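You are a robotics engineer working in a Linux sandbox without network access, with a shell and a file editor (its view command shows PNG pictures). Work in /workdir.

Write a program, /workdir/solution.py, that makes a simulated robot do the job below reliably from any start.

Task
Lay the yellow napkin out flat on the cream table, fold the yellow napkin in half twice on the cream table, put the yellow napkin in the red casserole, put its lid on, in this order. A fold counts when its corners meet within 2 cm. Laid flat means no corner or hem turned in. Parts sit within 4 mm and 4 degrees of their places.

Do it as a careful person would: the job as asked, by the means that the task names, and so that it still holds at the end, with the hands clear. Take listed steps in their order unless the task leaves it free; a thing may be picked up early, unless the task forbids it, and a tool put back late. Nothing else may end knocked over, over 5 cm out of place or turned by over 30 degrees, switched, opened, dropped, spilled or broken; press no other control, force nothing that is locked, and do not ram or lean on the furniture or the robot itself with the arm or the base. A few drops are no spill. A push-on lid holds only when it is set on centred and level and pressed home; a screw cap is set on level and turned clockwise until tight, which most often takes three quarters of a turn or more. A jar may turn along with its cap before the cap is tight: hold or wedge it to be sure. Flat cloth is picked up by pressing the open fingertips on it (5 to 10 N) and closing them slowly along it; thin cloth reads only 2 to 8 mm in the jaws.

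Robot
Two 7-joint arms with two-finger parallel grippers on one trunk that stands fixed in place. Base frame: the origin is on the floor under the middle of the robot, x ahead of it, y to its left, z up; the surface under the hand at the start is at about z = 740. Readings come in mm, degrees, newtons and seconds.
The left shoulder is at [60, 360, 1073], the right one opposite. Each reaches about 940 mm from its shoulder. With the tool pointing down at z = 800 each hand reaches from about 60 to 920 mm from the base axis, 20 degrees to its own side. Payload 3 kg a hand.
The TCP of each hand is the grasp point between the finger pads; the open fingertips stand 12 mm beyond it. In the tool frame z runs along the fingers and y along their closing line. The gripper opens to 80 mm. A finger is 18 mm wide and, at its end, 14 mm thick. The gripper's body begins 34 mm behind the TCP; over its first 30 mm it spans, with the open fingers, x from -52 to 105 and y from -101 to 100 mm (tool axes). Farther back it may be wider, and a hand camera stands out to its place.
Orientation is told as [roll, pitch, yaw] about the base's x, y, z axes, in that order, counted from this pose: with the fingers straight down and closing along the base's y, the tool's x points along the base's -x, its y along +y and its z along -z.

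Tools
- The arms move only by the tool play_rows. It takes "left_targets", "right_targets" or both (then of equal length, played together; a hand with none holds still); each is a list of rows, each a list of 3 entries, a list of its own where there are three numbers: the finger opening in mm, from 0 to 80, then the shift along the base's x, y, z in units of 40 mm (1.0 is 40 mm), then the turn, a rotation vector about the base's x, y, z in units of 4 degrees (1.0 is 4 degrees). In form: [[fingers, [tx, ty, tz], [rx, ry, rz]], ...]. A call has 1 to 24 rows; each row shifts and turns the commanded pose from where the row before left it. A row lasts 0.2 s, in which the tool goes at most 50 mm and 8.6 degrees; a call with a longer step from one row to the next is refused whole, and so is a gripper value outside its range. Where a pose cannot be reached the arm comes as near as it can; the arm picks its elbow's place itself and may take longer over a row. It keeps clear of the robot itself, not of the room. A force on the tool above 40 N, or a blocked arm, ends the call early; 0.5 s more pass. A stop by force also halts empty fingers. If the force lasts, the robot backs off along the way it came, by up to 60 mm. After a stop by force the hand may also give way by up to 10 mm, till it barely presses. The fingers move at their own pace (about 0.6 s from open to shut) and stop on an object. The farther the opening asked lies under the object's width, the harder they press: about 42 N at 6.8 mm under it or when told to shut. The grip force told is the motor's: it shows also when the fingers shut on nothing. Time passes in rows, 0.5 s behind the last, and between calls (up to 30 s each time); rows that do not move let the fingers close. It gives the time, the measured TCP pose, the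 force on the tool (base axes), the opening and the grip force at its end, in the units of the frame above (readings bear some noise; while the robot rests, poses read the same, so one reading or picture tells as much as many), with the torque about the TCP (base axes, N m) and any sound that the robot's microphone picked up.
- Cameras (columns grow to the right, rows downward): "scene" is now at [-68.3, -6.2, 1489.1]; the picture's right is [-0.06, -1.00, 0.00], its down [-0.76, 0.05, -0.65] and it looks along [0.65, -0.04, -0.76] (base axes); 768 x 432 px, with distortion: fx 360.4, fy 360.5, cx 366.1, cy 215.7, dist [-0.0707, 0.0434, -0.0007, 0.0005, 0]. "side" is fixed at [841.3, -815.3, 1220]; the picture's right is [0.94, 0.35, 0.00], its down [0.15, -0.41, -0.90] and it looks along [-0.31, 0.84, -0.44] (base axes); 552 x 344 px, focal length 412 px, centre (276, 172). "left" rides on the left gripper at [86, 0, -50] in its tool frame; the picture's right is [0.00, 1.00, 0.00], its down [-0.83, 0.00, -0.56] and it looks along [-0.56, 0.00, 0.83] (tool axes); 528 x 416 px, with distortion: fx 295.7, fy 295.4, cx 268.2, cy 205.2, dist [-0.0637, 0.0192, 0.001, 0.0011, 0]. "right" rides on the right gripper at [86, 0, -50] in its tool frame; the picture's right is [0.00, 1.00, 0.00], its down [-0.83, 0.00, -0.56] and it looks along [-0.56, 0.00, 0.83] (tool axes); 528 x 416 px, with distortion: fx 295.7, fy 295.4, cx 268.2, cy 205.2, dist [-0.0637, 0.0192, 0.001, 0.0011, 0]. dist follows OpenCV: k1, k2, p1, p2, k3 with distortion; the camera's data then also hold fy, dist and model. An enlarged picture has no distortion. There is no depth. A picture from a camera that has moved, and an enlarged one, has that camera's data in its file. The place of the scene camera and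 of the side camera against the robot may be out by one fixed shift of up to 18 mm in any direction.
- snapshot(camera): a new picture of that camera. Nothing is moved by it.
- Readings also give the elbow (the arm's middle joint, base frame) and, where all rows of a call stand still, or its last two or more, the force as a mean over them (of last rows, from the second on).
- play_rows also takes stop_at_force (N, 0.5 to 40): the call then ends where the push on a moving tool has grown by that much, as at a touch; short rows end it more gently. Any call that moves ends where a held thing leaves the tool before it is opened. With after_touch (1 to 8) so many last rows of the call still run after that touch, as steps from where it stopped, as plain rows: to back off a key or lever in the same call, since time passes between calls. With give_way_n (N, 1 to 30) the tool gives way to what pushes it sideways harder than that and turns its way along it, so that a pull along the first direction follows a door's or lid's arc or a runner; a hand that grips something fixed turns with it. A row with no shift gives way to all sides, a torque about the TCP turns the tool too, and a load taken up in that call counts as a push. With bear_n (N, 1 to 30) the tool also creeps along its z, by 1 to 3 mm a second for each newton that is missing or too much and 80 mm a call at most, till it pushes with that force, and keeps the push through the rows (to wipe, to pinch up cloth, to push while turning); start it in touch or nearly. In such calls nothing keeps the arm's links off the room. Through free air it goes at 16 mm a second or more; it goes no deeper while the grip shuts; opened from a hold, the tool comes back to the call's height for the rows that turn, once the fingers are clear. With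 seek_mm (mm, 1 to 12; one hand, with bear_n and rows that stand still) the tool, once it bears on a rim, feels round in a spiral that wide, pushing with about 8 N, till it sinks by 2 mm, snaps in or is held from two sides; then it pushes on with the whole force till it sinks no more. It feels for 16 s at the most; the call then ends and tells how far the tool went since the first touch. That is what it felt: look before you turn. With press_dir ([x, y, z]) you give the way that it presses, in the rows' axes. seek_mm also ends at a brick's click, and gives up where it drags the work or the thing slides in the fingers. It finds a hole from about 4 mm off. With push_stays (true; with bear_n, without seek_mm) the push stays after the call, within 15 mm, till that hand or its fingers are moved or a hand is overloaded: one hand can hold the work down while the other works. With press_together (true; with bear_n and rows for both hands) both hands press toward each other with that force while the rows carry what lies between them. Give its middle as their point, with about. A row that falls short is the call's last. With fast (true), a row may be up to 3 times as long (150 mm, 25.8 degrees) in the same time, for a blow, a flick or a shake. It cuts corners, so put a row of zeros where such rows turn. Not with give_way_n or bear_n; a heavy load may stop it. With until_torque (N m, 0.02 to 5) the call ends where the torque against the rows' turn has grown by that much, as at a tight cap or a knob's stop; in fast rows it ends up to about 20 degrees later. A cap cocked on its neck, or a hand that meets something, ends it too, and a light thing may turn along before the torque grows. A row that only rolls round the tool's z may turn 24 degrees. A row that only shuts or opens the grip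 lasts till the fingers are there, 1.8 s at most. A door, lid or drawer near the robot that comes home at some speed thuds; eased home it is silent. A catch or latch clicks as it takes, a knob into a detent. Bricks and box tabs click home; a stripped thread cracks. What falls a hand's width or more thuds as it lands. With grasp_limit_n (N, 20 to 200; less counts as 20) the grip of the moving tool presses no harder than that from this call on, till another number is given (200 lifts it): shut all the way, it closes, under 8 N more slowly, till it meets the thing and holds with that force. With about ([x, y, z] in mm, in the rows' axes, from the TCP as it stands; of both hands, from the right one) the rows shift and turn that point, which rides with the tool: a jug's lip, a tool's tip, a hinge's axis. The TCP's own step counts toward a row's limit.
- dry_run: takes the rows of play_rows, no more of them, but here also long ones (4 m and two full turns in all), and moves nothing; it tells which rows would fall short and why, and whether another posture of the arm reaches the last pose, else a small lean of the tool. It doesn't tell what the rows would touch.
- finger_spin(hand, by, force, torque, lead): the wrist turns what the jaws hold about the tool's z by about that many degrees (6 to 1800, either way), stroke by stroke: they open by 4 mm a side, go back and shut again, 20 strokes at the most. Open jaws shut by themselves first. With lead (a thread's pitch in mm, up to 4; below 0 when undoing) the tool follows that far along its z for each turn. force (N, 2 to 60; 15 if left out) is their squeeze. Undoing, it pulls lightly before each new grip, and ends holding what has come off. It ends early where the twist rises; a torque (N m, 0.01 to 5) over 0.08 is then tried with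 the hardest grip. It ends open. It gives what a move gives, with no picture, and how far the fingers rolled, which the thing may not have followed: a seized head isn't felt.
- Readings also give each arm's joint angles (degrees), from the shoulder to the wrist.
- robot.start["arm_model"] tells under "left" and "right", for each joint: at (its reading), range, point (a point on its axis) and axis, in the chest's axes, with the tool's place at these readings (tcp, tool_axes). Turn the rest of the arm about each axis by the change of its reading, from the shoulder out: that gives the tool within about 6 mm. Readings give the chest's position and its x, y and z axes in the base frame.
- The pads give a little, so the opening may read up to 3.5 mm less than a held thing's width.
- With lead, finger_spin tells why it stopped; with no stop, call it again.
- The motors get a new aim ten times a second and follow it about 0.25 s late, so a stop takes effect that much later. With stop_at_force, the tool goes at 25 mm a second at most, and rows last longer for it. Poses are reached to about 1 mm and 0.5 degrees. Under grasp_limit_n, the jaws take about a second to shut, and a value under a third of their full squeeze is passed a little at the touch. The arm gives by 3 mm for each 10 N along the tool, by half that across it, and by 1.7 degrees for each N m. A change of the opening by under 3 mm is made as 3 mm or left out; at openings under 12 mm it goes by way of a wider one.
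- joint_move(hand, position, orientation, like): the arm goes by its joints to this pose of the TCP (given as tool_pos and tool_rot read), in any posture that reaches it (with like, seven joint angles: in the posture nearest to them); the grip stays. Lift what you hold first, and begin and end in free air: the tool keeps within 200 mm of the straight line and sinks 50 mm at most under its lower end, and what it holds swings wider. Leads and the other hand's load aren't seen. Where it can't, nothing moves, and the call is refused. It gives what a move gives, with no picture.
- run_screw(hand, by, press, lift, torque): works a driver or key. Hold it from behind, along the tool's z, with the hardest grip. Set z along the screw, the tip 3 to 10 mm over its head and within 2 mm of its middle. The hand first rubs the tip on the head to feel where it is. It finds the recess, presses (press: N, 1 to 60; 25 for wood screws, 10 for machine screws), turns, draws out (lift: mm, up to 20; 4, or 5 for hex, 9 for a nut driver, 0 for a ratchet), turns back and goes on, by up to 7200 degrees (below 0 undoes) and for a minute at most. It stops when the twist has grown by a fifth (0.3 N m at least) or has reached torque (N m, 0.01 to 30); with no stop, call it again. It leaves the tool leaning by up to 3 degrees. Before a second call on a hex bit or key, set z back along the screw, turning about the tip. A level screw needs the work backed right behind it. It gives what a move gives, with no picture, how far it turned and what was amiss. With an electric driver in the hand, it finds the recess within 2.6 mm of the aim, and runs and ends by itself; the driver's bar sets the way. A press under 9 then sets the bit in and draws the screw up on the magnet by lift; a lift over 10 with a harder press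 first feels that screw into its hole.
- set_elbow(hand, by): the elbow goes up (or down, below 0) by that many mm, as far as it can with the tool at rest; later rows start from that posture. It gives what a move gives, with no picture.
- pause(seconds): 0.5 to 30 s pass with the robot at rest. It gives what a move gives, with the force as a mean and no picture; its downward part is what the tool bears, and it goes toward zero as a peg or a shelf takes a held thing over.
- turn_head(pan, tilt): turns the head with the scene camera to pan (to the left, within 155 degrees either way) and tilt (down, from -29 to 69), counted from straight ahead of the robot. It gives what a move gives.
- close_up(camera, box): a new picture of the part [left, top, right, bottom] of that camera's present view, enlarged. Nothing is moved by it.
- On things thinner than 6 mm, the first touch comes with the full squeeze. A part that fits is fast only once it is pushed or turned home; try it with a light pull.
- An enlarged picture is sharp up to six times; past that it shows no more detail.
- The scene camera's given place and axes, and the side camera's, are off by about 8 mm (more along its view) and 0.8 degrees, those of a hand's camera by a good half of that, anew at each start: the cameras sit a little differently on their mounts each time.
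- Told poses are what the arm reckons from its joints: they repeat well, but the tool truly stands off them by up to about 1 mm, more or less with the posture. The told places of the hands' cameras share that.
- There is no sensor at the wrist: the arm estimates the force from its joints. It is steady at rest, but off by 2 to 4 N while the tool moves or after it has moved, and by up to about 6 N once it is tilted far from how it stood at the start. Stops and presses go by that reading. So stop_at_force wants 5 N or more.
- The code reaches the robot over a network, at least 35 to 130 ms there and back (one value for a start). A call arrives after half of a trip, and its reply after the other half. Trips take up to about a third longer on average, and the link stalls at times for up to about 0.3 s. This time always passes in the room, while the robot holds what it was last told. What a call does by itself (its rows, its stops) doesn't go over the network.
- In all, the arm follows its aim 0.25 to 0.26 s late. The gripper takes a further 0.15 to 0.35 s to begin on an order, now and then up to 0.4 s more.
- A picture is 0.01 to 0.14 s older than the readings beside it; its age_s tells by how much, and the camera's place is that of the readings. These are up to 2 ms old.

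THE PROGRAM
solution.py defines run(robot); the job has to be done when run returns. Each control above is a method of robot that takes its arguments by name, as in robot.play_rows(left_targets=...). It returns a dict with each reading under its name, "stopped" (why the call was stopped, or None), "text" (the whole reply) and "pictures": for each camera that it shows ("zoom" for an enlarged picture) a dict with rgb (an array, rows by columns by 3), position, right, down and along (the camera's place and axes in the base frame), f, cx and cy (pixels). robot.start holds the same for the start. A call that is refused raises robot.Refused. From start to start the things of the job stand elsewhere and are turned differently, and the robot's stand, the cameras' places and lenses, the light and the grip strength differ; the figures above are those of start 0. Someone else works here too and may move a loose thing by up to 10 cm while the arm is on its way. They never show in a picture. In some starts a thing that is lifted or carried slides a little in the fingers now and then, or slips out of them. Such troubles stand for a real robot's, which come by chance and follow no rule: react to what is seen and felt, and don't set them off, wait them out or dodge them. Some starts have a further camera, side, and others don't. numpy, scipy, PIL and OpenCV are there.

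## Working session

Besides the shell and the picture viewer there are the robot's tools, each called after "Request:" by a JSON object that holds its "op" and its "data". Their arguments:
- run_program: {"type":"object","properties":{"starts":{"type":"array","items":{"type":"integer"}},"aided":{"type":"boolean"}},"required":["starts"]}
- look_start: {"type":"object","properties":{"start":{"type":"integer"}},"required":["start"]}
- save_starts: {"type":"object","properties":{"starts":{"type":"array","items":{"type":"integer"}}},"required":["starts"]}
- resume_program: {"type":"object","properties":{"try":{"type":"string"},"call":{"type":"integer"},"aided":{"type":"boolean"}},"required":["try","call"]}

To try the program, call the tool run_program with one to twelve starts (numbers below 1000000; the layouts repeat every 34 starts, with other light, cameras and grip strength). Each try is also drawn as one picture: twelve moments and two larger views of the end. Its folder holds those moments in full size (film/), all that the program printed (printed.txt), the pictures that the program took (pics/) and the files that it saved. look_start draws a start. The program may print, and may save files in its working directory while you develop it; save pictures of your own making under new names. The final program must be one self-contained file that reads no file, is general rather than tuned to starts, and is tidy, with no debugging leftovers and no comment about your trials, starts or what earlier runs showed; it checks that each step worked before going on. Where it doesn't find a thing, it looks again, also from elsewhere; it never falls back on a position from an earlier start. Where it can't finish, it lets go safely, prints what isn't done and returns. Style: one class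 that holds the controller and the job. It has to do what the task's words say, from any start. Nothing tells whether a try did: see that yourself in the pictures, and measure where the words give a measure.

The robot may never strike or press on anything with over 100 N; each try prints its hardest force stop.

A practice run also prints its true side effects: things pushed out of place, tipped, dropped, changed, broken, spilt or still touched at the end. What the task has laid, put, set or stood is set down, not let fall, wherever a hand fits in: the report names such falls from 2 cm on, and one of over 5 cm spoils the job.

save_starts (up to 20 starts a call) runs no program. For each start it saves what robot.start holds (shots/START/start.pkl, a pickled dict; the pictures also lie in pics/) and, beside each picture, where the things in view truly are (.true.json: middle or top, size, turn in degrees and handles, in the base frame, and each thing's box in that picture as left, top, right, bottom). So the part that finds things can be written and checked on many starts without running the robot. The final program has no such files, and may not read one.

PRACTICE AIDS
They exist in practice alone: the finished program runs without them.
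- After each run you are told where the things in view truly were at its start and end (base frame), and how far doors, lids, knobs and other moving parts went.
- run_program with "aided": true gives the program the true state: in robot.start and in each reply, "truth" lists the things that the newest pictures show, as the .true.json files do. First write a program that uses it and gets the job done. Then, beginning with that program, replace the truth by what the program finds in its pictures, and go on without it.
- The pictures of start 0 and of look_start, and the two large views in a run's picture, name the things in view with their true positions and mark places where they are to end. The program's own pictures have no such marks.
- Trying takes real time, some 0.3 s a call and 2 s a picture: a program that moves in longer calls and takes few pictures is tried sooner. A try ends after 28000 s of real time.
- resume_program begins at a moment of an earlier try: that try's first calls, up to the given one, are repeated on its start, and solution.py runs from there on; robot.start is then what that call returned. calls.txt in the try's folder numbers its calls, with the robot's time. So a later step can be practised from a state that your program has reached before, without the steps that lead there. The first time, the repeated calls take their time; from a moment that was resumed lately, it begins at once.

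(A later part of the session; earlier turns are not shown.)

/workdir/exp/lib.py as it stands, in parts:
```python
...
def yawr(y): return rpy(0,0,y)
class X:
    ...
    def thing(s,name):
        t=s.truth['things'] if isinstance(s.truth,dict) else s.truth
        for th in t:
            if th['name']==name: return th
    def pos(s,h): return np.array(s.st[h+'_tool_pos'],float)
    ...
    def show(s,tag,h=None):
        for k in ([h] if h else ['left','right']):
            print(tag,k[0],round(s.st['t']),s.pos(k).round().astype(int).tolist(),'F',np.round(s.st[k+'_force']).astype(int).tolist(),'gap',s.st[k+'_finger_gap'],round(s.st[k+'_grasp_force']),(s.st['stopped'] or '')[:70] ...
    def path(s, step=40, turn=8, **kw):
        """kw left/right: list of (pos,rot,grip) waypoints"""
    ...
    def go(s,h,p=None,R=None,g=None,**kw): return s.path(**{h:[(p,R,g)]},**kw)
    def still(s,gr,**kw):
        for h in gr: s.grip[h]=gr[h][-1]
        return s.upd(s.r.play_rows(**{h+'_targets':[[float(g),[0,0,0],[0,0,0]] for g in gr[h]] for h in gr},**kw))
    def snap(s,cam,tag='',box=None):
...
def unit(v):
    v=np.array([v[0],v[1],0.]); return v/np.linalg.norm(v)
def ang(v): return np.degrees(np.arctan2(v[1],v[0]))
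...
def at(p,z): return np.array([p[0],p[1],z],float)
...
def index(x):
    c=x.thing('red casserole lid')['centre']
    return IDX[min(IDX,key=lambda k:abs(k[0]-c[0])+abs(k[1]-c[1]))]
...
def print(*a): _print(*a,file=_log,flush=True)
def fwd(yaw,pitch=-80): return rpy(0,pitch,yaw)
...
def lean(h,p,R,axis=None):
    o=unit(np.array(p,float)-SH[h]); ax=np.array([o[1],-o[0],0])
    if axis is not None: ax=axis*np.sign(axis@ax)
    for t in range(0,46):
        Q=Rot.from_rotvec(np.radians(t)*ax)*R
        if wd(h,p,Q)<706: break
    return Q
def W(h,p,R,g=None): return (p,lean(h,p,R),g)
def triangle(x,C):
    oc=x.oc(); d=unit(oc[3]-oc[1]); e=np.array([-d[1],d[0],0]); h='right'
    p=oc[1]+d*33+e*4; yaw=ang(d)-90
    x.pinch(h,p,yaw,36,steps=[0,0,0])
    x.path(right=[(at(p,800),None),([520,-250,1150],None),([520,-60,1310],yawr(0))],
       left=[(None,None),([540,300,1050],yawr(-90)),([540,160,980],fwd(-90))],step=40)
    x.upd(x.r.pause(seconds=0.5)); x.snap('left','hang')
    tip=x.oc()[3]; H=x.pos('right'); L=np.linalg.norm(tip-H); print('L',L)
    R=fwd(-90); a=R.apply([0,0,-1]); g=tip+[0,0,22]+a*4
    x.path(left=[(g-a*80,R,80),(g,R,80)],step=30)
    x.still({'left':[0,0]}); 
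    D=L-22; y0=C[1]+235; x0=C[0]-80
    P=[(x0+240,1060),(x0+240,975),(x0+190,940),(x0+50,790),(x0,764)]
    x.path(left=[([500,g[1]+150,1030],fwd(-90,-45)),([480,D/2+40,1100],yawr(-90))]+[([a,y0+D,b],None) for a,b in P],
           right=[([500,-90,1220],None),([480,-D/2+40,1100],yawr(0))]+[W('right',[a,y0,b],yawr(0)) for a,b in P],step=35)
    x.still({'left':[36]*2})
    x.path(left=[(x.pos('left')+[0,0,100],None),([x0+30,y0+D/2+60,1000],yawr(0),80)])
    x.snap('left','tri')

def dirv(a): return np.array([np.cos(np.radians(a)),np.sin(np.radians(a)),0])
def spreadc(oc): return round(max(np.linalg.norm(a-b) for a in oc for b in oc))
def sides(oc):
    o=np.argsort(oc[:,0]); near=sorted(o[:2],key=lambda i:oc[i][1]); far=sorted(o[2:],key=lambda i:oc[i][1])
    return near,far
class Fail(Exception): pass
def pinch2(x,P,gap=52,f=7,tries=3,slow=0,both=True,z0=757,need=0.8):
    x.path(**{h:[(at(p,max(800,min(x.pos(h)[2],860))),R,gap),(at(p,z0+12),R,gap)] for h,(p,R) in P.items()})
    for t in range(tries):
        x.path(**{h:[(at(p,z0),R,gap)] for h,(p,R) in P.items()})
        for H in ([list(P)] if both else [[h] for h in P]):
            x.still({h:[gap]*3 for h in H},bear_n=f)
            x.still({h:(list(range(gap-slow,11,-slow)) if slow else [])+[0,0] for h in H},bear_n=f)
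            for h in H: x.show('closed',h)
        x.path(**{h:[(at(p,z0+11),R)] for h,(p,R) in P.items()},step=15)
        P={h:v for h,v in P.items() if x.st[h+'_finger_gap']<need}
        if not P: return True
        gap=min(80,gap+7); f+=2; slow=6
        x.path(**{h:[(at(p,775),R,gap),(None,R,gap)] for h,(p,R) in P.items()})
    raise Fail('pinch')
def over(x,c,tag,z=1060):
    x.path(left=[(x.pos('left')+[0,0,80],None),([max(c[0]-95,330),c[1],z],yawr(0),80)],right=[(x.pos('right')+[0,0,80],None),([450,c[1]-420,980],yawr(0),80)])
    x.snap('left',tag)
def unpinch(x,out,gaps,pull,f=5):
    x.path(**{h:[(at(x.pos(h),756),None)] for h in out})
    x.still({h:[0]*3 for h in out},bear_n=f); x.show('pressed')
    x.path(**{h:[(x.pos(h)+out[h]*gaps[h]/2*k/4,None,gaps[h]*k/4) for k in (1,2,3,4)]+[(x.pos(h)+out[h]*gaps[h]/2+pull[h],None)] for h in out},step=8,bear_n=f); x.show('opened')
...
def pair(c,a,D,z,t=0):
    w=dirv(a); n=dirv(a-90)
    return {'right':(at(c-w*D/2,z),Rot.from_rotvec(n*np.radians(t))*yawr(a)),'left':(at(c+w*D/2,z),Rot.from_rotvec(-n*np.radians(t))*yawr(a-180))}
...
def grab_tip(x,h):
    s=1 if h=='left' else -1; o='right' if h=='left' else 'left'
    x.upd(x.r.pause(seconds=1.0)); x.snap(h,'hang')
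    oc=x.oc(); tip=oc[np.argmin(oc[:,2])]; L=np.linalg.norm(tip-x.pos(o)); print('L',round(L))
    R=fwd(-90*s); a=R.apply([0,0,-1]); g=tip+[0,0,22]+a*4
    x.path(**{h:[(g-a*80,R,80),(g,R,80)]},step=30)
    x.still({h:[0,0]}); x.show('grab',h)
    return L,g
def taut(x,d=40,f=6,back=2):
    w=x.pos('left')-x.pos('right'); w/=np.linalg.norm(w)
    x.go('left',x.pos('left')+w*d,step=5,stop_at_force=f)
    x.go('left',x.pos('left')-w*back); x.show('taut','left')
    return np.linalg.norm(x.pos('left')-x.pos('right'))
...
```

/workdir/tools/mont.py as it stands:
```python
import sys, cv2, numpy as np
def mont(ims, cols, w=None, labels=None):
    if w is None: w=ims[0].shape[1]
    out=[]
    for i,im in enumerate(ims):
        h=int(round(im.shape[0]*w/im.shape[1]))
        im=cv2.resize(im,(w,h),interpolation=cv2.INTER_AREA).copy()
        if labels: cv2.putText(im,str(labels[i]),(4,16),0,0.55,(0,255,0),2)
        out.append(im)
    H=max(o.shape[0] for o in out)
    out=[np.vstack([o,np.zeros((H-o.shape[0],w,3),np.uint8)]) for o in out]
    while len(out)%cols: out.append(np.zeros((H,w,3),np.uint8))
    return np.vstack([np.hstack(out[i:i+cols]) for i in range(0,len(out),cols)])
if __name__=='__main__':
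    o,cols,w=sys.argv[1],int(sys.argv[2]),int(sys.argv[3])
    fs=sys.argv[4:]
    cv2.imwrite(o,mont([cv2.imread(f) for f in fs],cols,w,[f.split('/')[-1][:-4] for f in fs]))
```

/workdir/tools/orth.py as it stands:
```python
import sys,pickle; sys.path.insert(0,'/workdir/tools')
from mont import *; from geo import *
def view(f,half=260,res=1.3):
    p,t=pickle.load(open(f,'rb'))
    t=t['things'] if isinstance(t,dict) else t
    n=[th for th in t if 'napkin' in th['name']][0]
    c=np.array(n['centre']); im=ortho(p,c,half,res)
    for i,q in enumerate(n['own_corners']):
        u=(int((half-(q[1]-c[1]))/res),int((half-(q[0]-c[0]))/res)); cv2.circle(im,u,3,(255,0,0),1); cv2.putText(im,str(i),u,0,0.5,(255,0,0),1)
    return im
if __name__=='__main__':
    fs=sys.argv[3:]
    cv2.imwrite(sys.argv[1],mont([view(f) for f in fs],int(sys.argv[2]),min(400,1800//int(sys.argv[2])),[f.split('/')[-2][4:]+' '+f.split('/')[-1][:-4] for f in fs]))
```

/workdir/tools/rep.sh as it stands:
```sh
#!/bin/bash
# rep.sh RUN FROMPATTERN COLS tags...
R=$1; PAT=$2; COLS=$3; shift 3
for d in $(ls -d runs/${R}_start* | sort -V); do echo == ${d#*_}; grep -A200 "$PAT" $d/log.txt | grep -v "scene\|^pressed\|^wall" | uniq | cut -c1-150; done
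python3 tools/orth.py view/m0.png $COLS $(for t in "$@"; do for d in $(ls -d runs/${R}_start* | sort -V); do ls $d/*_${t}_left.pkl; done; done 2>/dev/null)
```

View /workdir/view/m0.png

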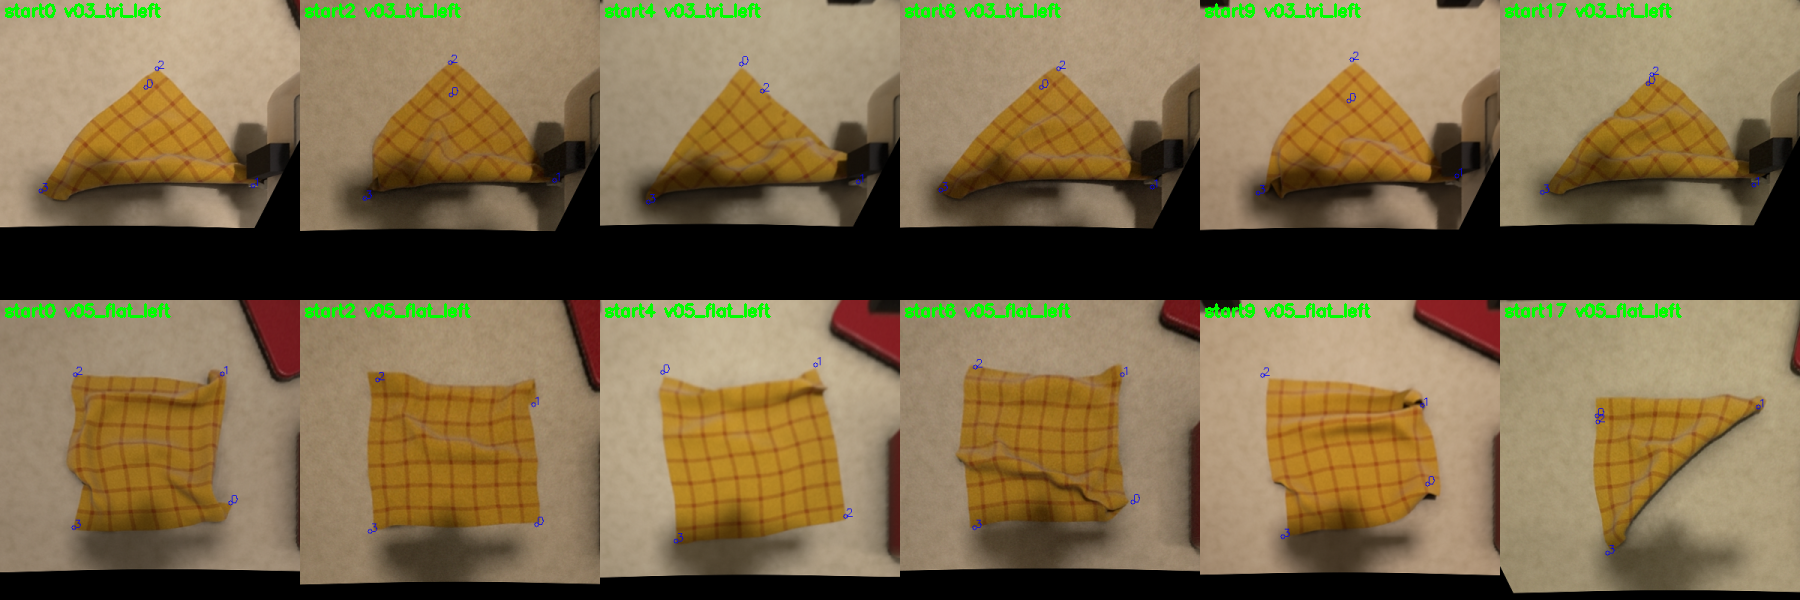

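```bash
cd /workdir && python3 - <<'EOF'
s=open('exp/lib.py').read()
i=s.rindex('def triangle(x,C)')
s=s[:i]+'''
def triangle(x,C):
    oc=x.oc(); d=unit(oc[3]-oc[1]); e=np.array([-d[1],d[0],0]); h='right'
    p=oc[1]+d*33+e*4
    pinch2(x,{h:(p,yawr(ang(d)-90))},gap=36,f=7)
    x.path(right=[(at(p,800),None),([520,-250,1150],None),([520,-60,1310],yawr(0))],
       left=[(None,None),([540,300,1050],yawr(-90)),([540,160,980],fwd(-90))],step=40)
    L,g=grab_tip(x,'left')
    D=L-22; y0=C[1]+235; x0=C[0]-80
    P=[(x0+240,1060),(x0+240,975),(x0+190,940),(x0+50,790),(x0,764)]
    x.path(left=[([500,g[1]+150,1030],fwd(-90,-45)),([480,D/2+40,1100],yawr(-90))]+[([a,y0+D,b],None) for a,b in P],
           right=[([500,-90,1220],None),([480,-D/2+40,1100],yawr(0))]+[W('right',[a,y0,b],yawr(0)) for a,b in P],step=35)
    x.still({'left':[36]*2})
    x.path(left=[(x.pos('left')+[0,0,100],None),([x0+20,y0+D/2+60,1000],yawr(0),80)])
    x.snap('left','tri')
def laydown(x,x1,s,hang,Rr,Rl,y0,D,step=30):
    P=[(-hang-30,hang+40),(-hang+10,hang+8),(-hang+45,hang-22),(-35,42),(0,14)]
    way=[(x1+s*a,752+b) for a,b in P]
    x.path(left=[([way[0][0],y0+D,way[0][1]],Rl)],right=[W('right',[way[0][0],y0,way[0][1]],Rr)],step=20)
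    x.path(left=[([a,y0+D,b],Rl) for a,b in way[1:]],right=[W('right',[a,y0,b],Rr) for a,b in way[1:]],step=step)
def spread(x,C):
    oc=x.oc(); i=0 if oc[0][0]>oc[2][0] else 2
    e=unit(oc[i]-oc[1]); n=np.array([e[1],-e[0],0])
    p=oc[i]-e*20-n*40
    pinch2(x,{'left':(p,yawr(ang(e)-180))},f=6)
    y0=C[1]+240; x1=580; D=215; Rl=yawr(-90); Rr=yawr(45)
    x.path(left=[(at(p,850),None),([400,y0+D,1050],Rl)],right=[(x.pos('right')+[0,0,90],None),W('right',[400,y0,1050],Rr)],step=30)
    taut(x,50); D=x.pos('left')[1]-x.pos('right')[1]
    laydown(x,x1,1,245,Rr,Rl,y0,D)
    unpinch(x,{'left':dirv(0),'right':dirv(-45)},{'left':52,'right':36},{'left':np.array([4,0,0]),'right':np.array([4,-4,0])})
    over(x,[x1-100,y0+D/2],'flat')
def relay(x,C,s,tag,ih=40,iw=22,gap=52,pull=6,f=5):
    oc=x.oc(); near,far=sides(oc); src,dst=(far,near) if s>0 else (near,far)
    A,B=oc[src[0]],oc[src[1]]; a=ang(B-A); n=dirv(a-90)*s; D=np.linalg.norm((B-A)[:2])-2*iw
    P=pair((A+B)/2-n*ih,a,D,0); P={h:(p,lean(h,at(p,754),R,dirv(a-90))) for h,(p,R) in P.items()}
    pinch2(x,P,gap=gap,f=6)
    y0=C[1]+235; x1=580 if s>0 else 380; Rl=yawr(-90); Rr=yawr(90)
    x.path(left=[(at(P['left'][0],800),None),([480,y0+D-8,1050],Rl)],right=[(at(P['right'][0],800),None),W('right',[480,y0,1050],Rr)],step=30)
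    taut(x,50); D=x.pos('left')[1]-x.pos('right')[1]
    laydown(x,x1,s,290-ih-10,Rr,Rl,y0,D); o=dirv(0)*s
    unpinch(x,{'left':o,'right':o},{'left':gap,'right':gap},{'left':o*pull,'right':o*pull},f=f)
    over(x,[480,y0+D/2],tag)
'''
open('exp/lib.py','w').write(s)
EOF
cat > exp/e13.py <<'EOF'
def run(robot):
    x=X(robot); t0=time.time()
    k=index(x); C=np.array(x.thing('red casserole')['centre']); v=[0,2,4,6,9,17].index(k)
    kw=[dict(),dict(ih=46,gap=56,pull=20),dict(ih=34,gap=48,pull=20)][v%3]
    try:
        triangle(x,C); spread(x,C); relay(x,C,-1,'re1',**kw); relay(x,C,1,'re2',**kw)
    except Fail as e: print('FAIL',e)
    print('wall',time.time()-t0)
EOF
cat exp/lib.py exp/e13.py > solution.py; sed -i 's/scene\\|^pressed/scene\\|^opened\\|as was asked\\|^pressed/' tools/rep.sh
```

```text
(no output)
```

Request:
{"op": "run_program", "data": {"starts": [0,2,4,6,9,17], "aided": true}}

```text
start 0: the program ran to its end; ended at 125 s after 65 calls; force stops 0; side effects: none; picture: runs/016_start0/film.png
truly, at the start (base frame, mm): yellow napkin middle [601.0, -295.0, 746.0], its own corners [[530.0, -298.0, 741.0], [427.0, -397.0, 742.0], [607.0, -229.0, 748.0], [794.0, -228.0, 749.0]], 53% lying open; cream table top [647.0, 345.0, 740.0], turned -90.0 degrees; hot box top [415.0, -20.0, 748.0], turned -90.0 degrees; red casserole lid middle [736.0, 67.0, 763.0], turned 24.0 degrees; red casserole middle [415.0, -20.0, 775.0], turned -90.0 degrees
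truly, at the end (base frame, mm): yellow napkin middle [510.0, 324.0, 742.0], its own corners [[377.0, 159.0, 745.0], [649.0, 192.0, 741.0], [632.0, 480.0, 741.0], [364.0, 451.0, 741.0]], 91% lying open; cream table top [647.0, 345.0, 740.0], turned -90.0 degrees; hot box top [415.0, -20.0, 748.0], turned -90.0 degrees; red casserole lid middle [736.0, 67.0, 763.0], turned 24.0 degrees; red casserole middle [415.0, -20.0, 775.0], turned -90.0 degrees

start 2: the program ran to its end; ended at 137 s after 65 calls; force stops 0; side effects: none; picture: runs/016_start2/film.png
truly, at the start (base frame, mm): yellow napkin middle [682.0, -289.0, 746.0], its own corners [[610.0, -296.0, 741.0], [518.0, -404.0, 743.0], [688.0, -223.0, 748.0], [869.0, -205.0, 749.0]], 54% lying open; cream table top [647.0, 345.0, 740.0], turned -90.0 degrees; hot box top [415.0, -20.0, 748.0], turned -90.0 degrees; red casserole lid middle [730.0, 27.0, 763.0], turned 17.0 degrees; red casserole middle [415.0, -20.0, 775.0], turned -90.0 degrees
truly, at the end (base frame, mm): yellow napkin middle [530.0, 306.0, 742.0], its own corners [[440.0, 142.0, 741.0], [652.0, 187.0, 741.0], [647.0, 471.0, 741.0], [394.0, 402.0, 741.0]], 91% lying open; cream table top [647.0, 345.0, 740.0], turned -90.0 degrees; hot box top [415.0, -20.0, 748.0], turned -90.0 degrees; red casserole lid middle [730.0, 27.0, 763.0], turned 17.0 degrees; red casserole middle [415.0, -20.0, 775.0], turned -90.0 degrees

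start 4: the program ran to its end; ended at 132 s after 60 calls; force stops 0; side effects: none; picture: runs/016_start4/film.png
truly, at the start (base frame, mm): yellow napkin middle [685.0, -290.0, 745.0], its own corners [[603.0, -281.0, 741.0], [506.0, -381.0, 743.0], [699.0, -228.0, 743.0], [880.0, -236.0, 755.0]], 53% lying open; cream table top [647.0, 345.0, 740.0], turned -90.0 degrees; hot box top [415.0, -20.0, 748.0], turned -90.0 degrees; red casserole lid middle [742.0, 46.0, 763.0], turned -30.0 degrees; red casserole middle [415.0, -20.0, 775.0], turned -90.0 degrees
truly, at the end (base frame, mm): yellow napkin middle [506.0, 339.0, 742.0], its own corners [[353.0, 188.0, 745.0], [652.0, 198.0, 742.0], [648.0, 475.0, 741.0], [366.0, 475.0, 741.0]], 93% lying open; cream table top [647.0, 345.0, 740.0], turned -90.0 degrees; hot box top [415.0, -20.0, 748.0], turned -90.0 degrees; red casserole lid middle [742.0, 46.0, 763.0], turned -30.0 degrees; red casserole middle [415.0, -20.0, 775.0], turned -90.0 degrees

start 6: the program ran to its end; ended at 129 s after 60 calls; force stops 0; side effects: none; picture: runs/016_start6/film.png
truly, at the start (base frame, mm): yellow napkin middle [674.0, -274.0, 746.0], its own corners [[599.0, -276.0, 741.0], [495.0, -367.0, 745.0], [691.0, -209.0, 753.0], [870.0, -220.0, 750.0]], 51% lying open; cream table top [647.0, 345.0, 740.0], turned -90.0 degrees; hot box top [415.0, -20.0, 748.0], turned -90.0 degrees; red casserole lid middle [753.0, 4.0, 763.0], turned -112.0 degrees; red casserole middle [415.0, -20.0, 775.0], turned -90.0 degrees
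truly, at the end (base frame, mm): yellow napkin middle [500.0, 335.0, 742.0], its own corners [[350.0, 176.0, 742.0], [645.0, 194.0, 742.0], [646.0, 474.0, 741.0], [356.0, 470.0, 741.0]], 94% lying open; cream table top [647.0, 345.0, 740.0], turned -90.0 degrees; hot box top [415.0, -20.0, 748.0], turned -90.0 degrees; red casserole lid middle [753.0, 4.0, 763.0], turned -112.0 degrees; red casserole middle [415.0, -20.0, 775.0], turned -90.0 degrees

start 9: the program ran to its end; ended at 125 s after 60 calls; force stops 0; side effects: none; picture: runs/016_start9/film.png
truly, at the start (base frame, mm): yellow napkin middle [649.0, -285.0, 746.0], its own corners [[574.0, -272.0, 741.0], [458.0, -346.0, 743.0], [669.0, -223.0, 750.0], [851.0, -261.0, 750.0]], 53% lying open; cream table top [647.0, 345.0, 740.0], turned -90.0 degrees; hot box top [415.0, -20.0, 748.0], turned -90.0 degrees; red casserole lid middle [769.0, 87.0, 763.0], turned 63.0 degrees; red casserole middle [415.0, -20.0, 775.0], turned -90.0 degrees
truly, at the end (base frame, mm): yellow napkin middle [533.0, 340.0, 743.0], its own corners [[404.0, 189.0, 742.0], [650.0, 207.0, 741.0], [607.0, 481.0, 741.0], [403.0, 480.0, 744.0]], 78% lying open; cream table top [647.0, 345.0, 740.0], turned -90.0 degrees; hot box top [415.0, -20.0, 748.0], turned -90.0 degrees; red casserole lid middle [769.0, 87.0, 763.0], turned 63.0 degrees; red casserole middle [415.0, -20.0, 775.0], turned -90.0 degrees

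start 17: the program ran to its end; ended at 53 s after 31 calls; force stops 0; side effects: chapati cloth is still touched; picture: runs/016_start17/film.png
truly, at the start (base frame, mm): yellow napkin middle [605.0, -285.0, 746.0], its own corners [[531.0, -287.0, 741.0], [427.0, -379.0, 742.0], [619.0, -223.0, 742.0], [798.0, -218.0, 749.0]], 54% lying open; cream table top [647.0, 345.0, 740.0], turned -90.0 degrees; hot box top [415.0, -20.0, 748.0], turned -90.0 degrees; red casserole lid middle [733.0, 17.0, 763.0], turned -101.0 degrees; red casserole middle [415.0, -20.0, 775.0], turned -90.0 degrees
truly, at the end (base frame, mm): yellow napkin middle [345.0, 378.0, 749.0], its own corners [[386.0, 398.0, 741.0], [347.0, 203.0, 741.0], [328.0, 410.0, 744.0], [322.0, 581.0, 741.0]], 52% lying open; cream table top [647.0, 345.0, 740.0], turned -90.0 degrees; hot box top [415.0, -20.0, 748.0], turned -90.0 degrees; red casserole lid middle [733.0, 17.0, 763.0], turned -101.0 degrees; red casserole middle [415.0, -20.0, 775.0], turned -90.0 degrees
```

```bash
cd /workdir && tools/rep.sh 016 "tri left" 6 flat re1 re2
```

```text
== start0
  snap 2 tri left [[404, 392, 741], [348, 201, 745], [531, 387, 741], [302, 574, 741]] top 772.0 open 0.69
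closed l 39 [488, 401, 754] F [-2, -1, 3] gap 0.0 30 
closed l 52 [490, 400, 754] F [-2, -1, 6] gap 2.0 42 
taut l 58 [400, 465, 1050] F [1, 0, 0] gap 2.0 42 
  snap 3 flat left [[349, 198, 742], [628, 185, 741], [638, 473, 741], [363, 487, 741]] top 756.0 open 0.92
closed r 78 [390, 220, 754] F [1, 0, 6] gap 2.0 42 
closed l 78 [402, 463, 754] F [0, 0, 4] gap 1.8 41 
taut l 85 [480, 474, 1051] F [0, -1, 0] gap 1.8 42 
  snap 4 re1 left [[298, 194, 746], [583, 200, 741], [582, 491, 741], [298, 453, 741]] top 757.0 open 0.89
closed r 106 [544, 222, 754] F [2, 1, 6] gap 2.1 42 
closed l 106 [543, 469, 754] F [0, -1, 6] gap 2.0 42 
taut l 112 [481, 470, 1050] F [0, 0, 0] gap 2.0 42 
  snap 5 re2 left [[377, 159, 745], [649, 192, 741], [632, 480, 741], [364, 451, 741]] top 757.0 open 0.91
== start2
  snap 2 tri left [[398, 409, 741], [347, 205, 741], [528, 386, 741], [300, 572, 741]] top 770.0 open 0.69
closed l 44 [485, 400, 754] F [0, 0, 6] gap 2.4 4 
taut l 51 [400, 474, 1050] F [2, 0, 0] gap 2.2 4 
  snap 3 flat left [[348, 200, 741], [627, 189, 741], [650, 463, 741], [356, 489, 741]] top 758.0 open 0.93
closed r 75 [395, 221, 754] F [1, 0, 6] gap 2.4 4 
closed l 75 [401, 466, 753] F [-3, -2, 21] gap 2.1 28 
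taut l 81 [480, 473, 1050] F [1, -2, -1] gap 2.1 27 
  snap 4 re1 left [[392, 191, 741], [536, 206, 741], [599, 470, 741], [376, 490, 741]] top 757.0 open 0.84
closed r 104 [497, 239, 754] F [0, 0, 6] gap 0.0 29 
closed l 104 [549, 460, 754] F [0, 1, 6] gap 2.0 26 
closed r 117 [497, 239, 754] F [0, -1, 7] gap 2.0 39 
taut l 123 [480, 447, 1051] F [1, -1, -1] gap 2.0 25 
NOTE right hand out of reach, approached as far as the arm can: row 6 (row 6: the arm is stretched; short by 5.0 mm and 0.0 degrees)
  snap 5 re2 left [[440, 142, 741], [652, 187, 741], [647, 471, 741], [394, 402, 741]] top 757.0 open 0.91
== start4
  snap 2 tri left [[405, 407, 741], [346, 205, 741], [529, 385, 741], [302, 572, 741]] top 770.0 open 0.69
closed l 45 [487, 400, 754] F [1, -2, 5] gap 2.2 23 
taut l 52 [400, 464, 1050] F [2, -2, 1] gap 2.2 23 
  snap 3 flat left [[366, 198, 741], [621, 190, 741], [649, 476, 741], [374, 485, 741]] top 758.0 open 0.89
closed r 78 [400, 220, 754] F [1, -2, 6] gap 2.3 8 
closed l 78 [407, 462, 754] F [3, 1, 4] gap 2.3 6 
taut l 84 [480, 474, 1051] F [2, 1, -2] gap 2.3 6 
  snap 4 re1 left [[312, 195, 741], [564, 204, 741], [564, 496, 741], [332, 461, 741]] top 767.0 open 0.8
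closed r 111 [530, 226, 754] F [0, 0, 6] gap 2.3 9 
closed l 111 [530, 474, 754] F [-1, 0, 9] gap 2.2 23 
taut l 117 [480, 475, 1051] F [2, -2, -1] gap 2.2 23 
NOTE right hand out of reach, approached as far as the arm can: row 6 (row 6: the arm is stretched; short by 1.0 mm and 0.0 degrees)
  snap 5 re2 left [[353, 188, 745], [652, 198, 742], [648, 475, 741], [366, 475, 741]] top 761.0 open 0.93
== start6
  snap 2 tri left [[402, 409, 741], [347, 206, 741], [529, 386, 741], [305, 574, 741]] top 770.0 open 0.68
closed l 45 [487, 400, 754] F [0, -1, 6] gap 3.8 2 
taut l 53 [400, 464, 1050] F [-2, -1, -1] gap 2.2 23 
  snap 3 flat left [[345, 211, 741], [625, 188, 741], [641, 475, 741], [416, 487, 741]] top 765.0 open 0.88
closed r 75 [389, 223, 754] F [-1, -1, 7] gap 2.2 23 
closed l 75 [450, 455, 754] F [-1, -1, 6] gap 2.0 23 
taut l 83 [481, 496, 1050] F [0, -2, 0] gap 1.8 23 
  snap 4 re1 left [[310, 207, 741], [580, 258, 741], [558, 543, 741], [321, 461, 741]] top 765.0 open 0.81
closed r 108 [539, 278, 754] F [0, -3, 6] gap 2.2 5 
closed l 108 [520, 518, 754] F [0, -1, 6] gap 2.2 23 
taut l 115 [481, 470, 1050] F [-2, -2, -1] gap 2.2 23 
  snap 5 re2 left [[350, 176, 742], [645, 194, 742], [646, 474, 741], [356, 470, 741]] top 759.0 open 0.94
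== start9
  snap 2 tri left [[433, 376, 741], [347, 202, 747], [525, 391, 741], [310, 568, 756]] top 771.0 open 0.63
closed l 43 [483, 404, 753] F [0, 0, 4] gap 2.1 36 
taut l 50 [400, 471, 1050] F [0, -3, -2] gap 2.1 36 
  snap 3 flat left [[355, 210, 742], [625, 198, 741], [643, 484, 741], [365, 494, 755]] top 755.0 open 0.94
closed r 74 [402, 231, 753] F [1, 2, 4] gap 2.1 26 
closed l 74 [410, 471, 753] F [-1, 1, 5] gap 2.3 36 
taut l 80 [480, 461, 1050] F [0, -2, -3] gap 2.3 36 
  snap 4 re1 left [[292, 186, 742], [543, 227, 741], [502, 516, 741], [263, 454, 741]] top 759.0 open 0.85
closed r 105 [494, 242, 753] F [-1, 0, 6] gap 2.1 26 
closed l 105 [460, 489, 754] F [-2, -1, 8] gap 2.1 28 
taut l 111 [481, 472, 1050] F [-1, -1, -2] gap 2.1 28 
NOTE right hand out of reach, approached as far as the arm can: row 6 (row 6: the arm is stretched; short by 5.0 mm and 0.0 degrees)
  snap 5 re2 left [[404, 189, 742], [650, 207, 741], [607, 481, 741], [403, 480, 744]] top 771.0 open 0.78
== start17
  snap 2 tri left [[386, 398, 741], [347, 203, 741], [328, 410, 744], [322, 581, 741]] top 777.0 open 0.52
NOTE left hand out of reach, approached as far as the arm can: row 15 (row 15: the arm would meet the robot's body; short by 14.0 mm and 0.0 degrees)
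NOTE left hand out of reach, approached as far as the arm can: row 1 (row 1: joint 4 at its end (1 is at the shoulder); short by 27.0 mm and 0.0 degre
closed l 40 [343, 387, 812] F [0, -1, 0] gap 0.0 21 
NOTE left hand out of reach, approached as far as the arm can: row 1 (row 1: the arm would meet the robot's body; short by 15.0 mm and 0.0 degrees)
NOTE left hand out of reach, approached as far as the arm can: row 1 (row 1: joint 4 at its end (1 is at the shoulder); short by 37.0 mm and 0.0 degre
NOTE left hand out of reach, approached as far as the arm can: row 1 (row 1: joint 4 at its end (1 is at the shoulder); short by 27.0 mm and 0.0 degre
closed l 45 [343, 387, 811] F [-2, 1, -1] gap 52.6 0 
NOTE left hand out of reach, approached as far as the arm can: row 1 (row 1: the arm would meet the robot's body; short by 14.0 mm and 0.0 degrees)
NOTE left hand out of reach, approached as far as the arm can: row 1 (row 1: joint 4 at its end (1 is at the shoulder); short by 36.0 mm and 0.0 degre
NOTE left hand out of reach, approached as far as the arm can: row 1 (row 1: joint 4 at its end (1 is at the shoulder); short by 27.0 mm and 0.0 degre
closed l 50 [343, 387, 811] F [-2, 1, -1] gap 59.8 0 
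NOTE left hand out of reach, approached as far as the arm can: row 1 (row 1: the arm would meet the robot's body; short by 14.0 mm and 0.0 degrees)
NOTE left hand out of reach, approached as far as the arm can: row 1 (row 1: joint 4 at its end (1 is at the shoulder); short by 36.0 mm and 0.0 degre
FAIL pinch
```

View /workdir/view/m0.png

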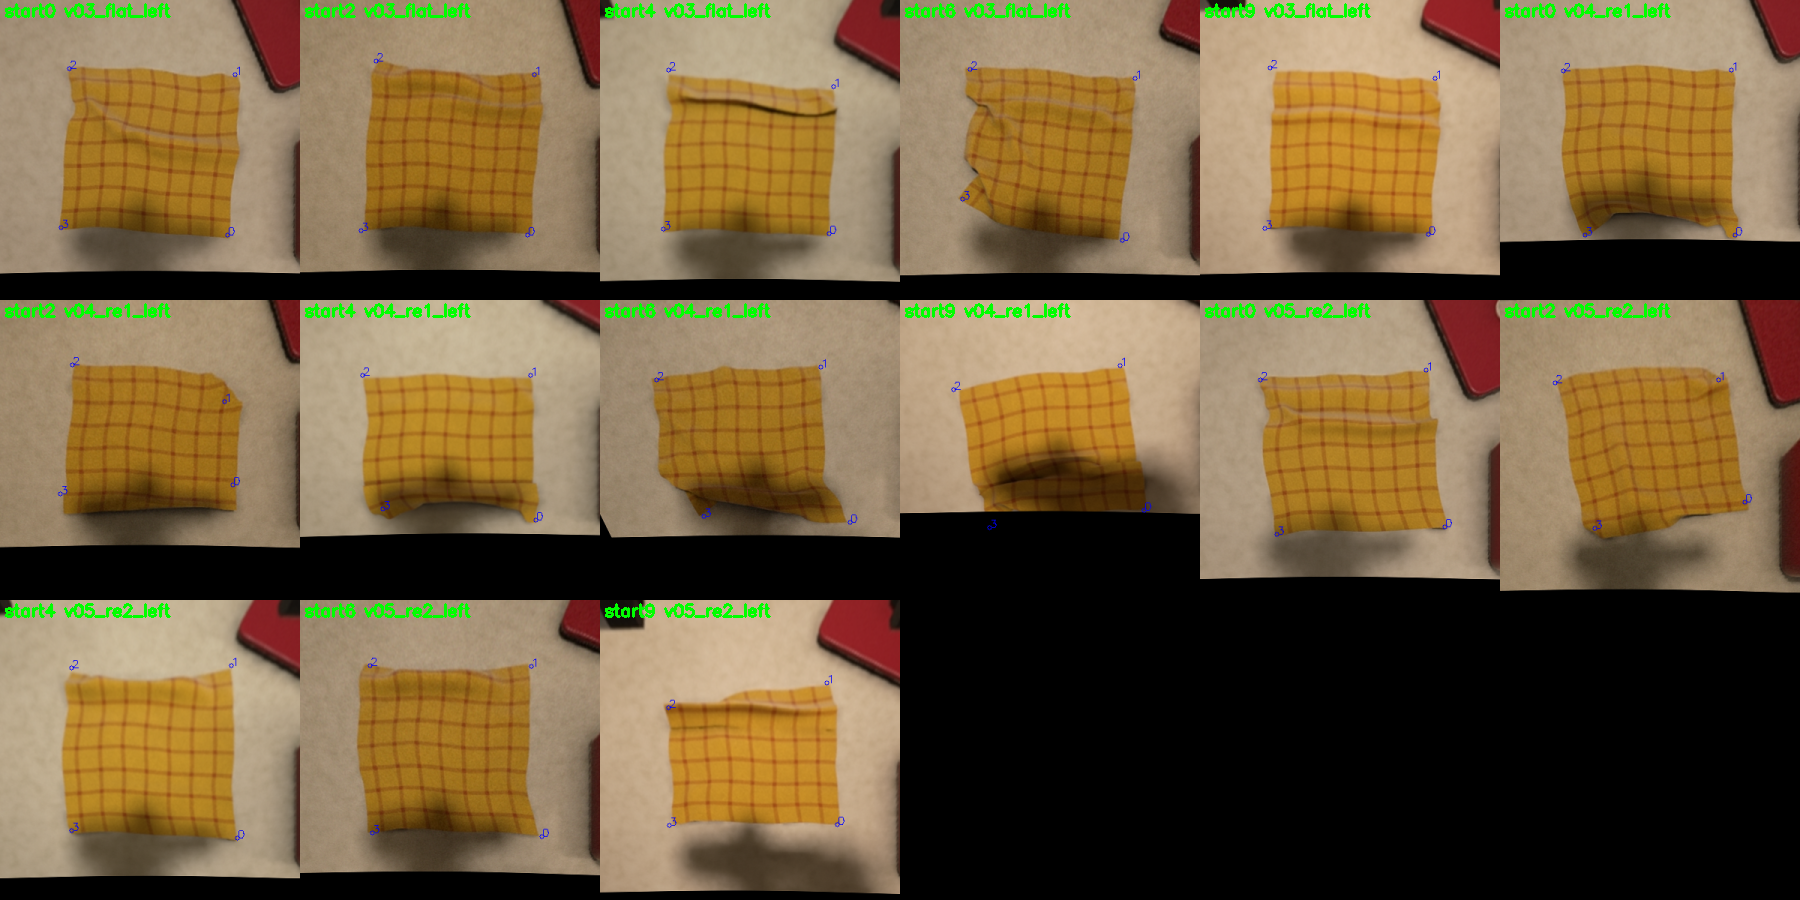

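```bash
cd /workdir && grep -n snapshot runs/014_start9/calls.txt; grep close_up runs/014_start9/calls.txt
cat > exp/e14.py <<'EOF'
def run(robot):
    x=X(robot); x.snap('left','s')
    A,B=x.pos('right'),x.pos('left'); c=(A+B)/2+[4,-6,0]; a=ang(B-A)
    for tilt,D,f,mode in [(12,112,9,'bear'),(12,112,5,'bear'),(6,118,9,'bear'),(0,124,9,'bear'),(12,112,9,'pos')]:
        gap=76; P=pair(c,a,D,0,tilt); print('---',tilt,D,f,mode)
        x.path(**{h:[(at(p,790),R,gap),(at(p,770),R,gap),(at(p,759),R,gap)] for h,(p,R) in P.items()},step=20)
        x.still({h:[gap]*3 for h in P},bear_n=f); x.show('bear')
        o=x.still({h:[70,64,58] for h in P},**({'bear_n':f} if mode=='bear' else {})); x.show('part')
        if o['stopped']: print(o['stopped'],o['left_moment'])
        o=x.still({h:[64,70,76] for h in P},**({'bear_n':f} if mode=='bear' else {})); x.show('back')
        x.path(**{h:[(at(p,790),R,gap)] for h,(p,R) in P.items()},step=20)
EOF
cat exp/lib.py exp/e14.py > solution.py
```

```text
7:7 14.5 s snapshot
14:14 32.3 s snapshot
32:32 64.8 s snapshot
42:42 93.2 s snapshot
26 54.2 s close_up
45 100.8 s close_up
```

Request:
{"op": "resume_program", "data": {"try": "runs/014_start9", "call": 45, "aided": true}}

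```text
start 9: the program ran to its end; ended at 143 s after 26 calls; force stops 7, the hardest at 40 N; side effects: none; picture: runs/017_start9/film.png
truly, at the start (base frame, mm): yellow napkin middle [649.0, -285.0, 746.0], its own corners [[574.0, -272.0, 741.0], [458.0, -346.0, 743.0], [669.0, -223.0, 750.0], [851.0, -261.0, 750.0]], 53% lying open; cream table top [647.0, 345.0, 740.0], turned -90.0 degrees; hot box top [415.0, -20.0, 748.0], turned -90.0 degrees; red casserole lid middle [769.0, 87.0, 763.0], turned 63.0 degrees; red casserole middle [415.0, -20.0, 775.0], turned -90.0 degrees
truly, at the end (base frame, mm): yellow napkin middle [430.0, 295.0, 743.0], its own corners [[322.0, 179.0, 741.0], [350.0, 189.0, 741.0], [597.0, 302.0, 741.0], [571.0, 325.0, 741.0]], 54% lying open; cream table top [647.0, 345.0, 740.0], turned -90.0 degrees; hot box top [415.0, -20.0, 748.0], turned -90.0 degrees; red casserole lid middle [769.0, 87.0, 763.0], turned 63.0 degrees; red casserole middle [415.0, -20.0, 775.0], turned -90.0 degrees
```

```bash
cd /workdir && cut -c1-260 runs/017_start9/log.txt; python3 tools/mont.py view/m0.png 2 600 runs/017_start9/v01_s_left.png runs/014_start9/v06*.png
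```

```text
  snap 1 s left [[316, 176, 741], [346, 186, 741], [597, 298, 741], [568, 321, 741]] top 769.0 open 0.54
--- 12 112 9 bear
bear l 104 [398, 365, 755] F [-2, 4, 10] gap 75.8 0 
bear r 104 [448, 266, 755] F [0, -1, 6] gap 75.6 0 
part l 110 [398, 365, 755] F [-1, 0, -1] gap 63.6 0 stopped in row 2 (left hand): the force on the tool passed its limit a
part r 110 [447, 268, 755] F [2, 1, 4] gap 63.8 0 stopped in row 2 (left hand): the force on the tool passed its limit a
stopped in row 2 (left hand): the force on the tool passed its limit at 40 N (the readings are from after the stop); the commanded pose is now the measured one [-0.05, 0.09, -0.02]
back l 111 [399, 365, 755] F [1, 3, 9] gap 75.8 0 
back r 111 [447, 269, 755] F [3, -1, 9] gap 75.6 0 
--- 12 112 5 bear
bear l 115 [396, 365, 754] F [-3, 1, 4] gap 76.2 0 
bear r 115 [448, 267, 756] F [1, 2, 3] gap 75.6 0 
part l 118 [397, 365, 755] F [0, 1, 3] gap 57.1 0 
part r 118 [447, 267, 755] F [2, 2, 5] gap 57.8 0 
back l 119 [396, 365, 755] F [1, 1, -1] gap 75.8 0 stopped in row 3 (left hand): the force on the tool passed its limit a
back r 119 [447, 267, 756] F [1, 1, 3] gap 75.6 0 stopped in row 3 (left hand): the force on the tool passed its limit a
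--- 6 118 9 bear
bear l 123 [395, 367, 754] F [0, 1, 16] gap 76.2 0 
bear r 123 [449, 264, 754] F [1, 0, 7] gap 75.6 0 
part l 127 [394, 368, 754] F [-2, 1, 9] gap 57.8 2 
part r 127 [448, 265, 754] F [1, 1, 9] gap 58.0 0 
back l 128 [396, 368, 754] F [0, 1, 1] gap 76.4 1 stopped in row 3 (left hand): the force on the tool passed its limit a
back r 128 [449, 265, 755] F [1, 1, 2] gap 75.6 0 stopped in row 3 (left hand): the force on the tool passed its limit a
--- 0 124 9 bear
bear l 133 [393, 371, 753] F [-2, 0, 2] gap 76.4 0 stopped in row 3 (left hand): the force on the tool passed its limit a
bear r 133 [450, 261, 754] F [-1, 1, 3] gap 75.6 1 stopped in row 3 (left hand): the force on the tool passed its limit a
part l 134 [393, 371, 753] F [-1, 0, 2] gap 70.6 0 stopped in row 1 (left hand): the force on the tool passed its limit a
part r 134 [450, 261, 754] F [1, 1, 1] gap 69.9 0 stopped in row 1 (left hand): the force on the tool passed its limit a
stopped in row 1 (left hand): the force on the tool passed its limit at 40 N (the readings are from after the stop); the commanded pose is now the measured one [0.09, 0.07, 0.04]
back l 136 [392, 372, 753] F [0, 0, -2] gap 75.6 0 stopped in row 3 (left hand): the force on the tool passed its limit a
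back r 136 [452, 262, 754] F [0, 1, 3] gap 75.8 0 stopped in row 3 (left hand): the force on the tool passed its limit a
--- 12 112 9 pos
bear l 139 [397, 364, 754] F [-1, 1, 10] gap 75.6 0 
bear r 139 [447, 267, 755] F [0, 1, 6] gap 75.8 0 
part l 140 [396, 364, 754] F [-1, 1, -2] gap 69.7 0 stopped in row 1 (left hand): the force on the tool passed its limit a
part r 140 [447, 267, 756] F [0, 1, 2] gap 65.9 0 stopped in row 1 (left hand): the force on the tool passed its limit a
stopped in row 1 (left hand): the force on the tool passed its limit at 40 N (the readings are from after the stop); the commanded pose is now the measured one [-0.08, -0.11, -0.02]
back l 142 [397, 364, 754] F [-1, 2, -2] gap 76.0 0 
back r 142 [447, 267, 756] F [0, 2, 3] gap 75.8 0 
```

View /workdir/view/m0.png

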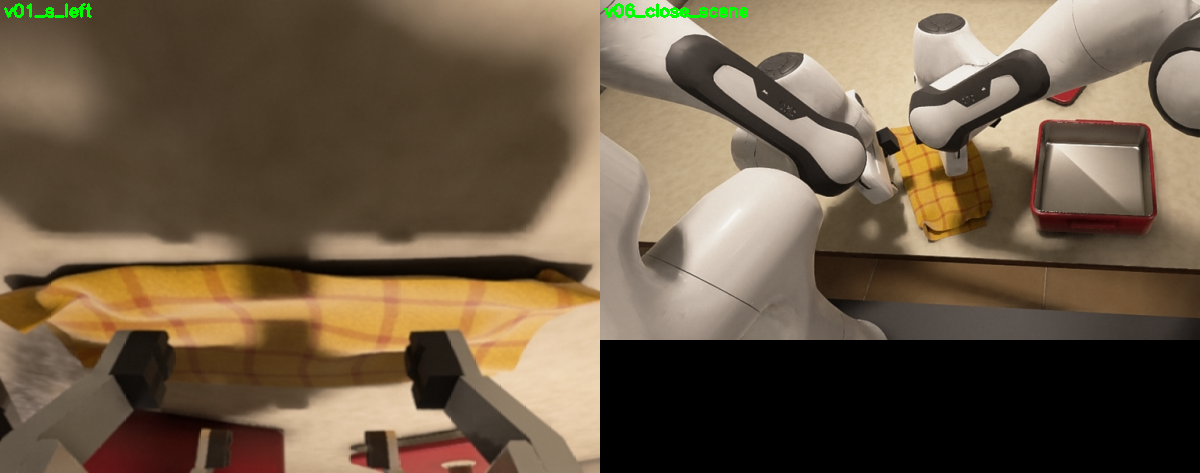

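```bash
cd /workdir && cat > exp/e14.py <<'EOF'
def run(robot):
    x=X(robot); x.snap('left','s')
    A,B=x.pos('right'),x.pos('left'); c=(A+B)/2+[4,-6,0]; a=ang(B-A); w=dirv(a); n=dirv(a-90)
    x.go('right',A-w*150+[0,0,150]); R=yawr(a-180); h='left'; gap=76
    for name,p in [('table',c+w*125),('in35',c+w*30),('in20',c+w*48),('edge',c+w*62),('edge far',c+w*62+n*70),('table far',c+w*130+n*120)]:
        print('---',name)
        x.path(left=[(at(p,790),R,gap),(at(p,770),R,gap),(at(p,759),R,gap)],step=20)
        F=[]
        for rows in ([gap]*3,[70,64,58],[64,70,76],[76,76]):
            o=x.still({h:rows},bear_n=9); F.append((round(o['left_force'][2]),round(x.pos(h)[2],1),'STOP' if o['stopped'] else ''))
        print(F,np.round(o['left_joint angles']))
        x.path(left=[(at(p,790),R,gap)],step=20)
EOF
cat exp/lib.py exp/e14.py > solution.py
```

```text
(no output)
```

Request:
{"op": "resume_program", "data": {"try": "runs/014_start9", "call": 45, "aided": true}}

```text
start 9: the program ran to its end; ended at 154 s after 38 calls; force stops 10, the hardest at 40 N; side effects: none; picture: runs/018_start9/film.png
truly, at the start (base frame, mm): yellow napkin middle [649.0, -285.0, 746.0], its own corners [[574.0, -272.0, 741.0], [458.0, -346.0, 743.0], [669.0, -223.0, 750.0], [851.0, -261.0, 750.0]], 53% lying open; cream table top [647.0, 345.0, 740.0], turned -90.0 degrees; hot box top [415.0, -20.0, 748.0], turned -90.0 degrees; red casserole lid middle [769.0, 87.0, 763.0], turned 63.0 degrees; red casserole middle [415.0, -20.0, 775.0], turned -90.0 degrees
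truly, at the end (base frame, mm): yellow napkin middle [430.0, 290.0, 743.0], its own corners [[317.0, 175.0, 741.0], [347.0, 185.0, 741.0], [596.0, 301.0, 741.0], [573.0, 319.0, 741.0]], 54% lying open; cream table top [647.0, 345.0, 740.0], turned -90.0 degrees; hot box top [415.0, -20.0, 748.0], turned -90.0 degrees; red casserole lid middle [769.0, 87.0, 763.0], turned 63.0 degrees; red casserole middle [415.0, -20.0, 775.0], turned -90.0 degrees
```

```bash
cd /workdir && cut -c1-260 runs/018_start9/log.txt | sed 's/np.float64//g'
```

```text
  snap 1 s left [[316, 176, 741], [346, 186, 741], [597, 298, 741], [568, 321, 741]] top 769.0 open 0.54
--- table
[(10, (753.1), ''), (-1, (753.2), 'STOP'), (-1, (753.0), 'STOP'), (17, (752.8), '')] [ 127.  -22. -157.  158.  -81.    8.  -14.]
--- in35
[(7, (754.2), ''), (14, (754.1), ''), (7, (754.2), ''), (15, (754.1), '')] [ 128.  -28. -142.  153.  -78.   17.   -3.]
--- in20
[(29, (753.9), ''), (6, (754.0), ''), (10, (753.9), ''), (10, (753.9), '')] [ 126.  -27. -143.  154.  -79.   16.   -5.]
--- edge
[(6, (752.8), ''), (0, (752.8), 'STOP'), (-2, (752.9), 'STOP'), (0, (753.0), 'STOP')] [ 124.  -27. -144.  155.  -80.   16.   -6.]
--- edge far
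[(8, (752.9), ''), (11, (752.9), ''), (-1, (753.3), 'STOP'), (1, (753.1), 'STOP')] [ 122.  -31. -142.  147.  -70.   20.  -18.]
--- table far
[(7, (753.0), ''), (-2, (753.1), 'STOP'), (-1, (753.1), 'STOP'), (-2, (753.3), 'STOP')] [ 112.  -34. -141.  142.  -65.   23.  -34.]
```

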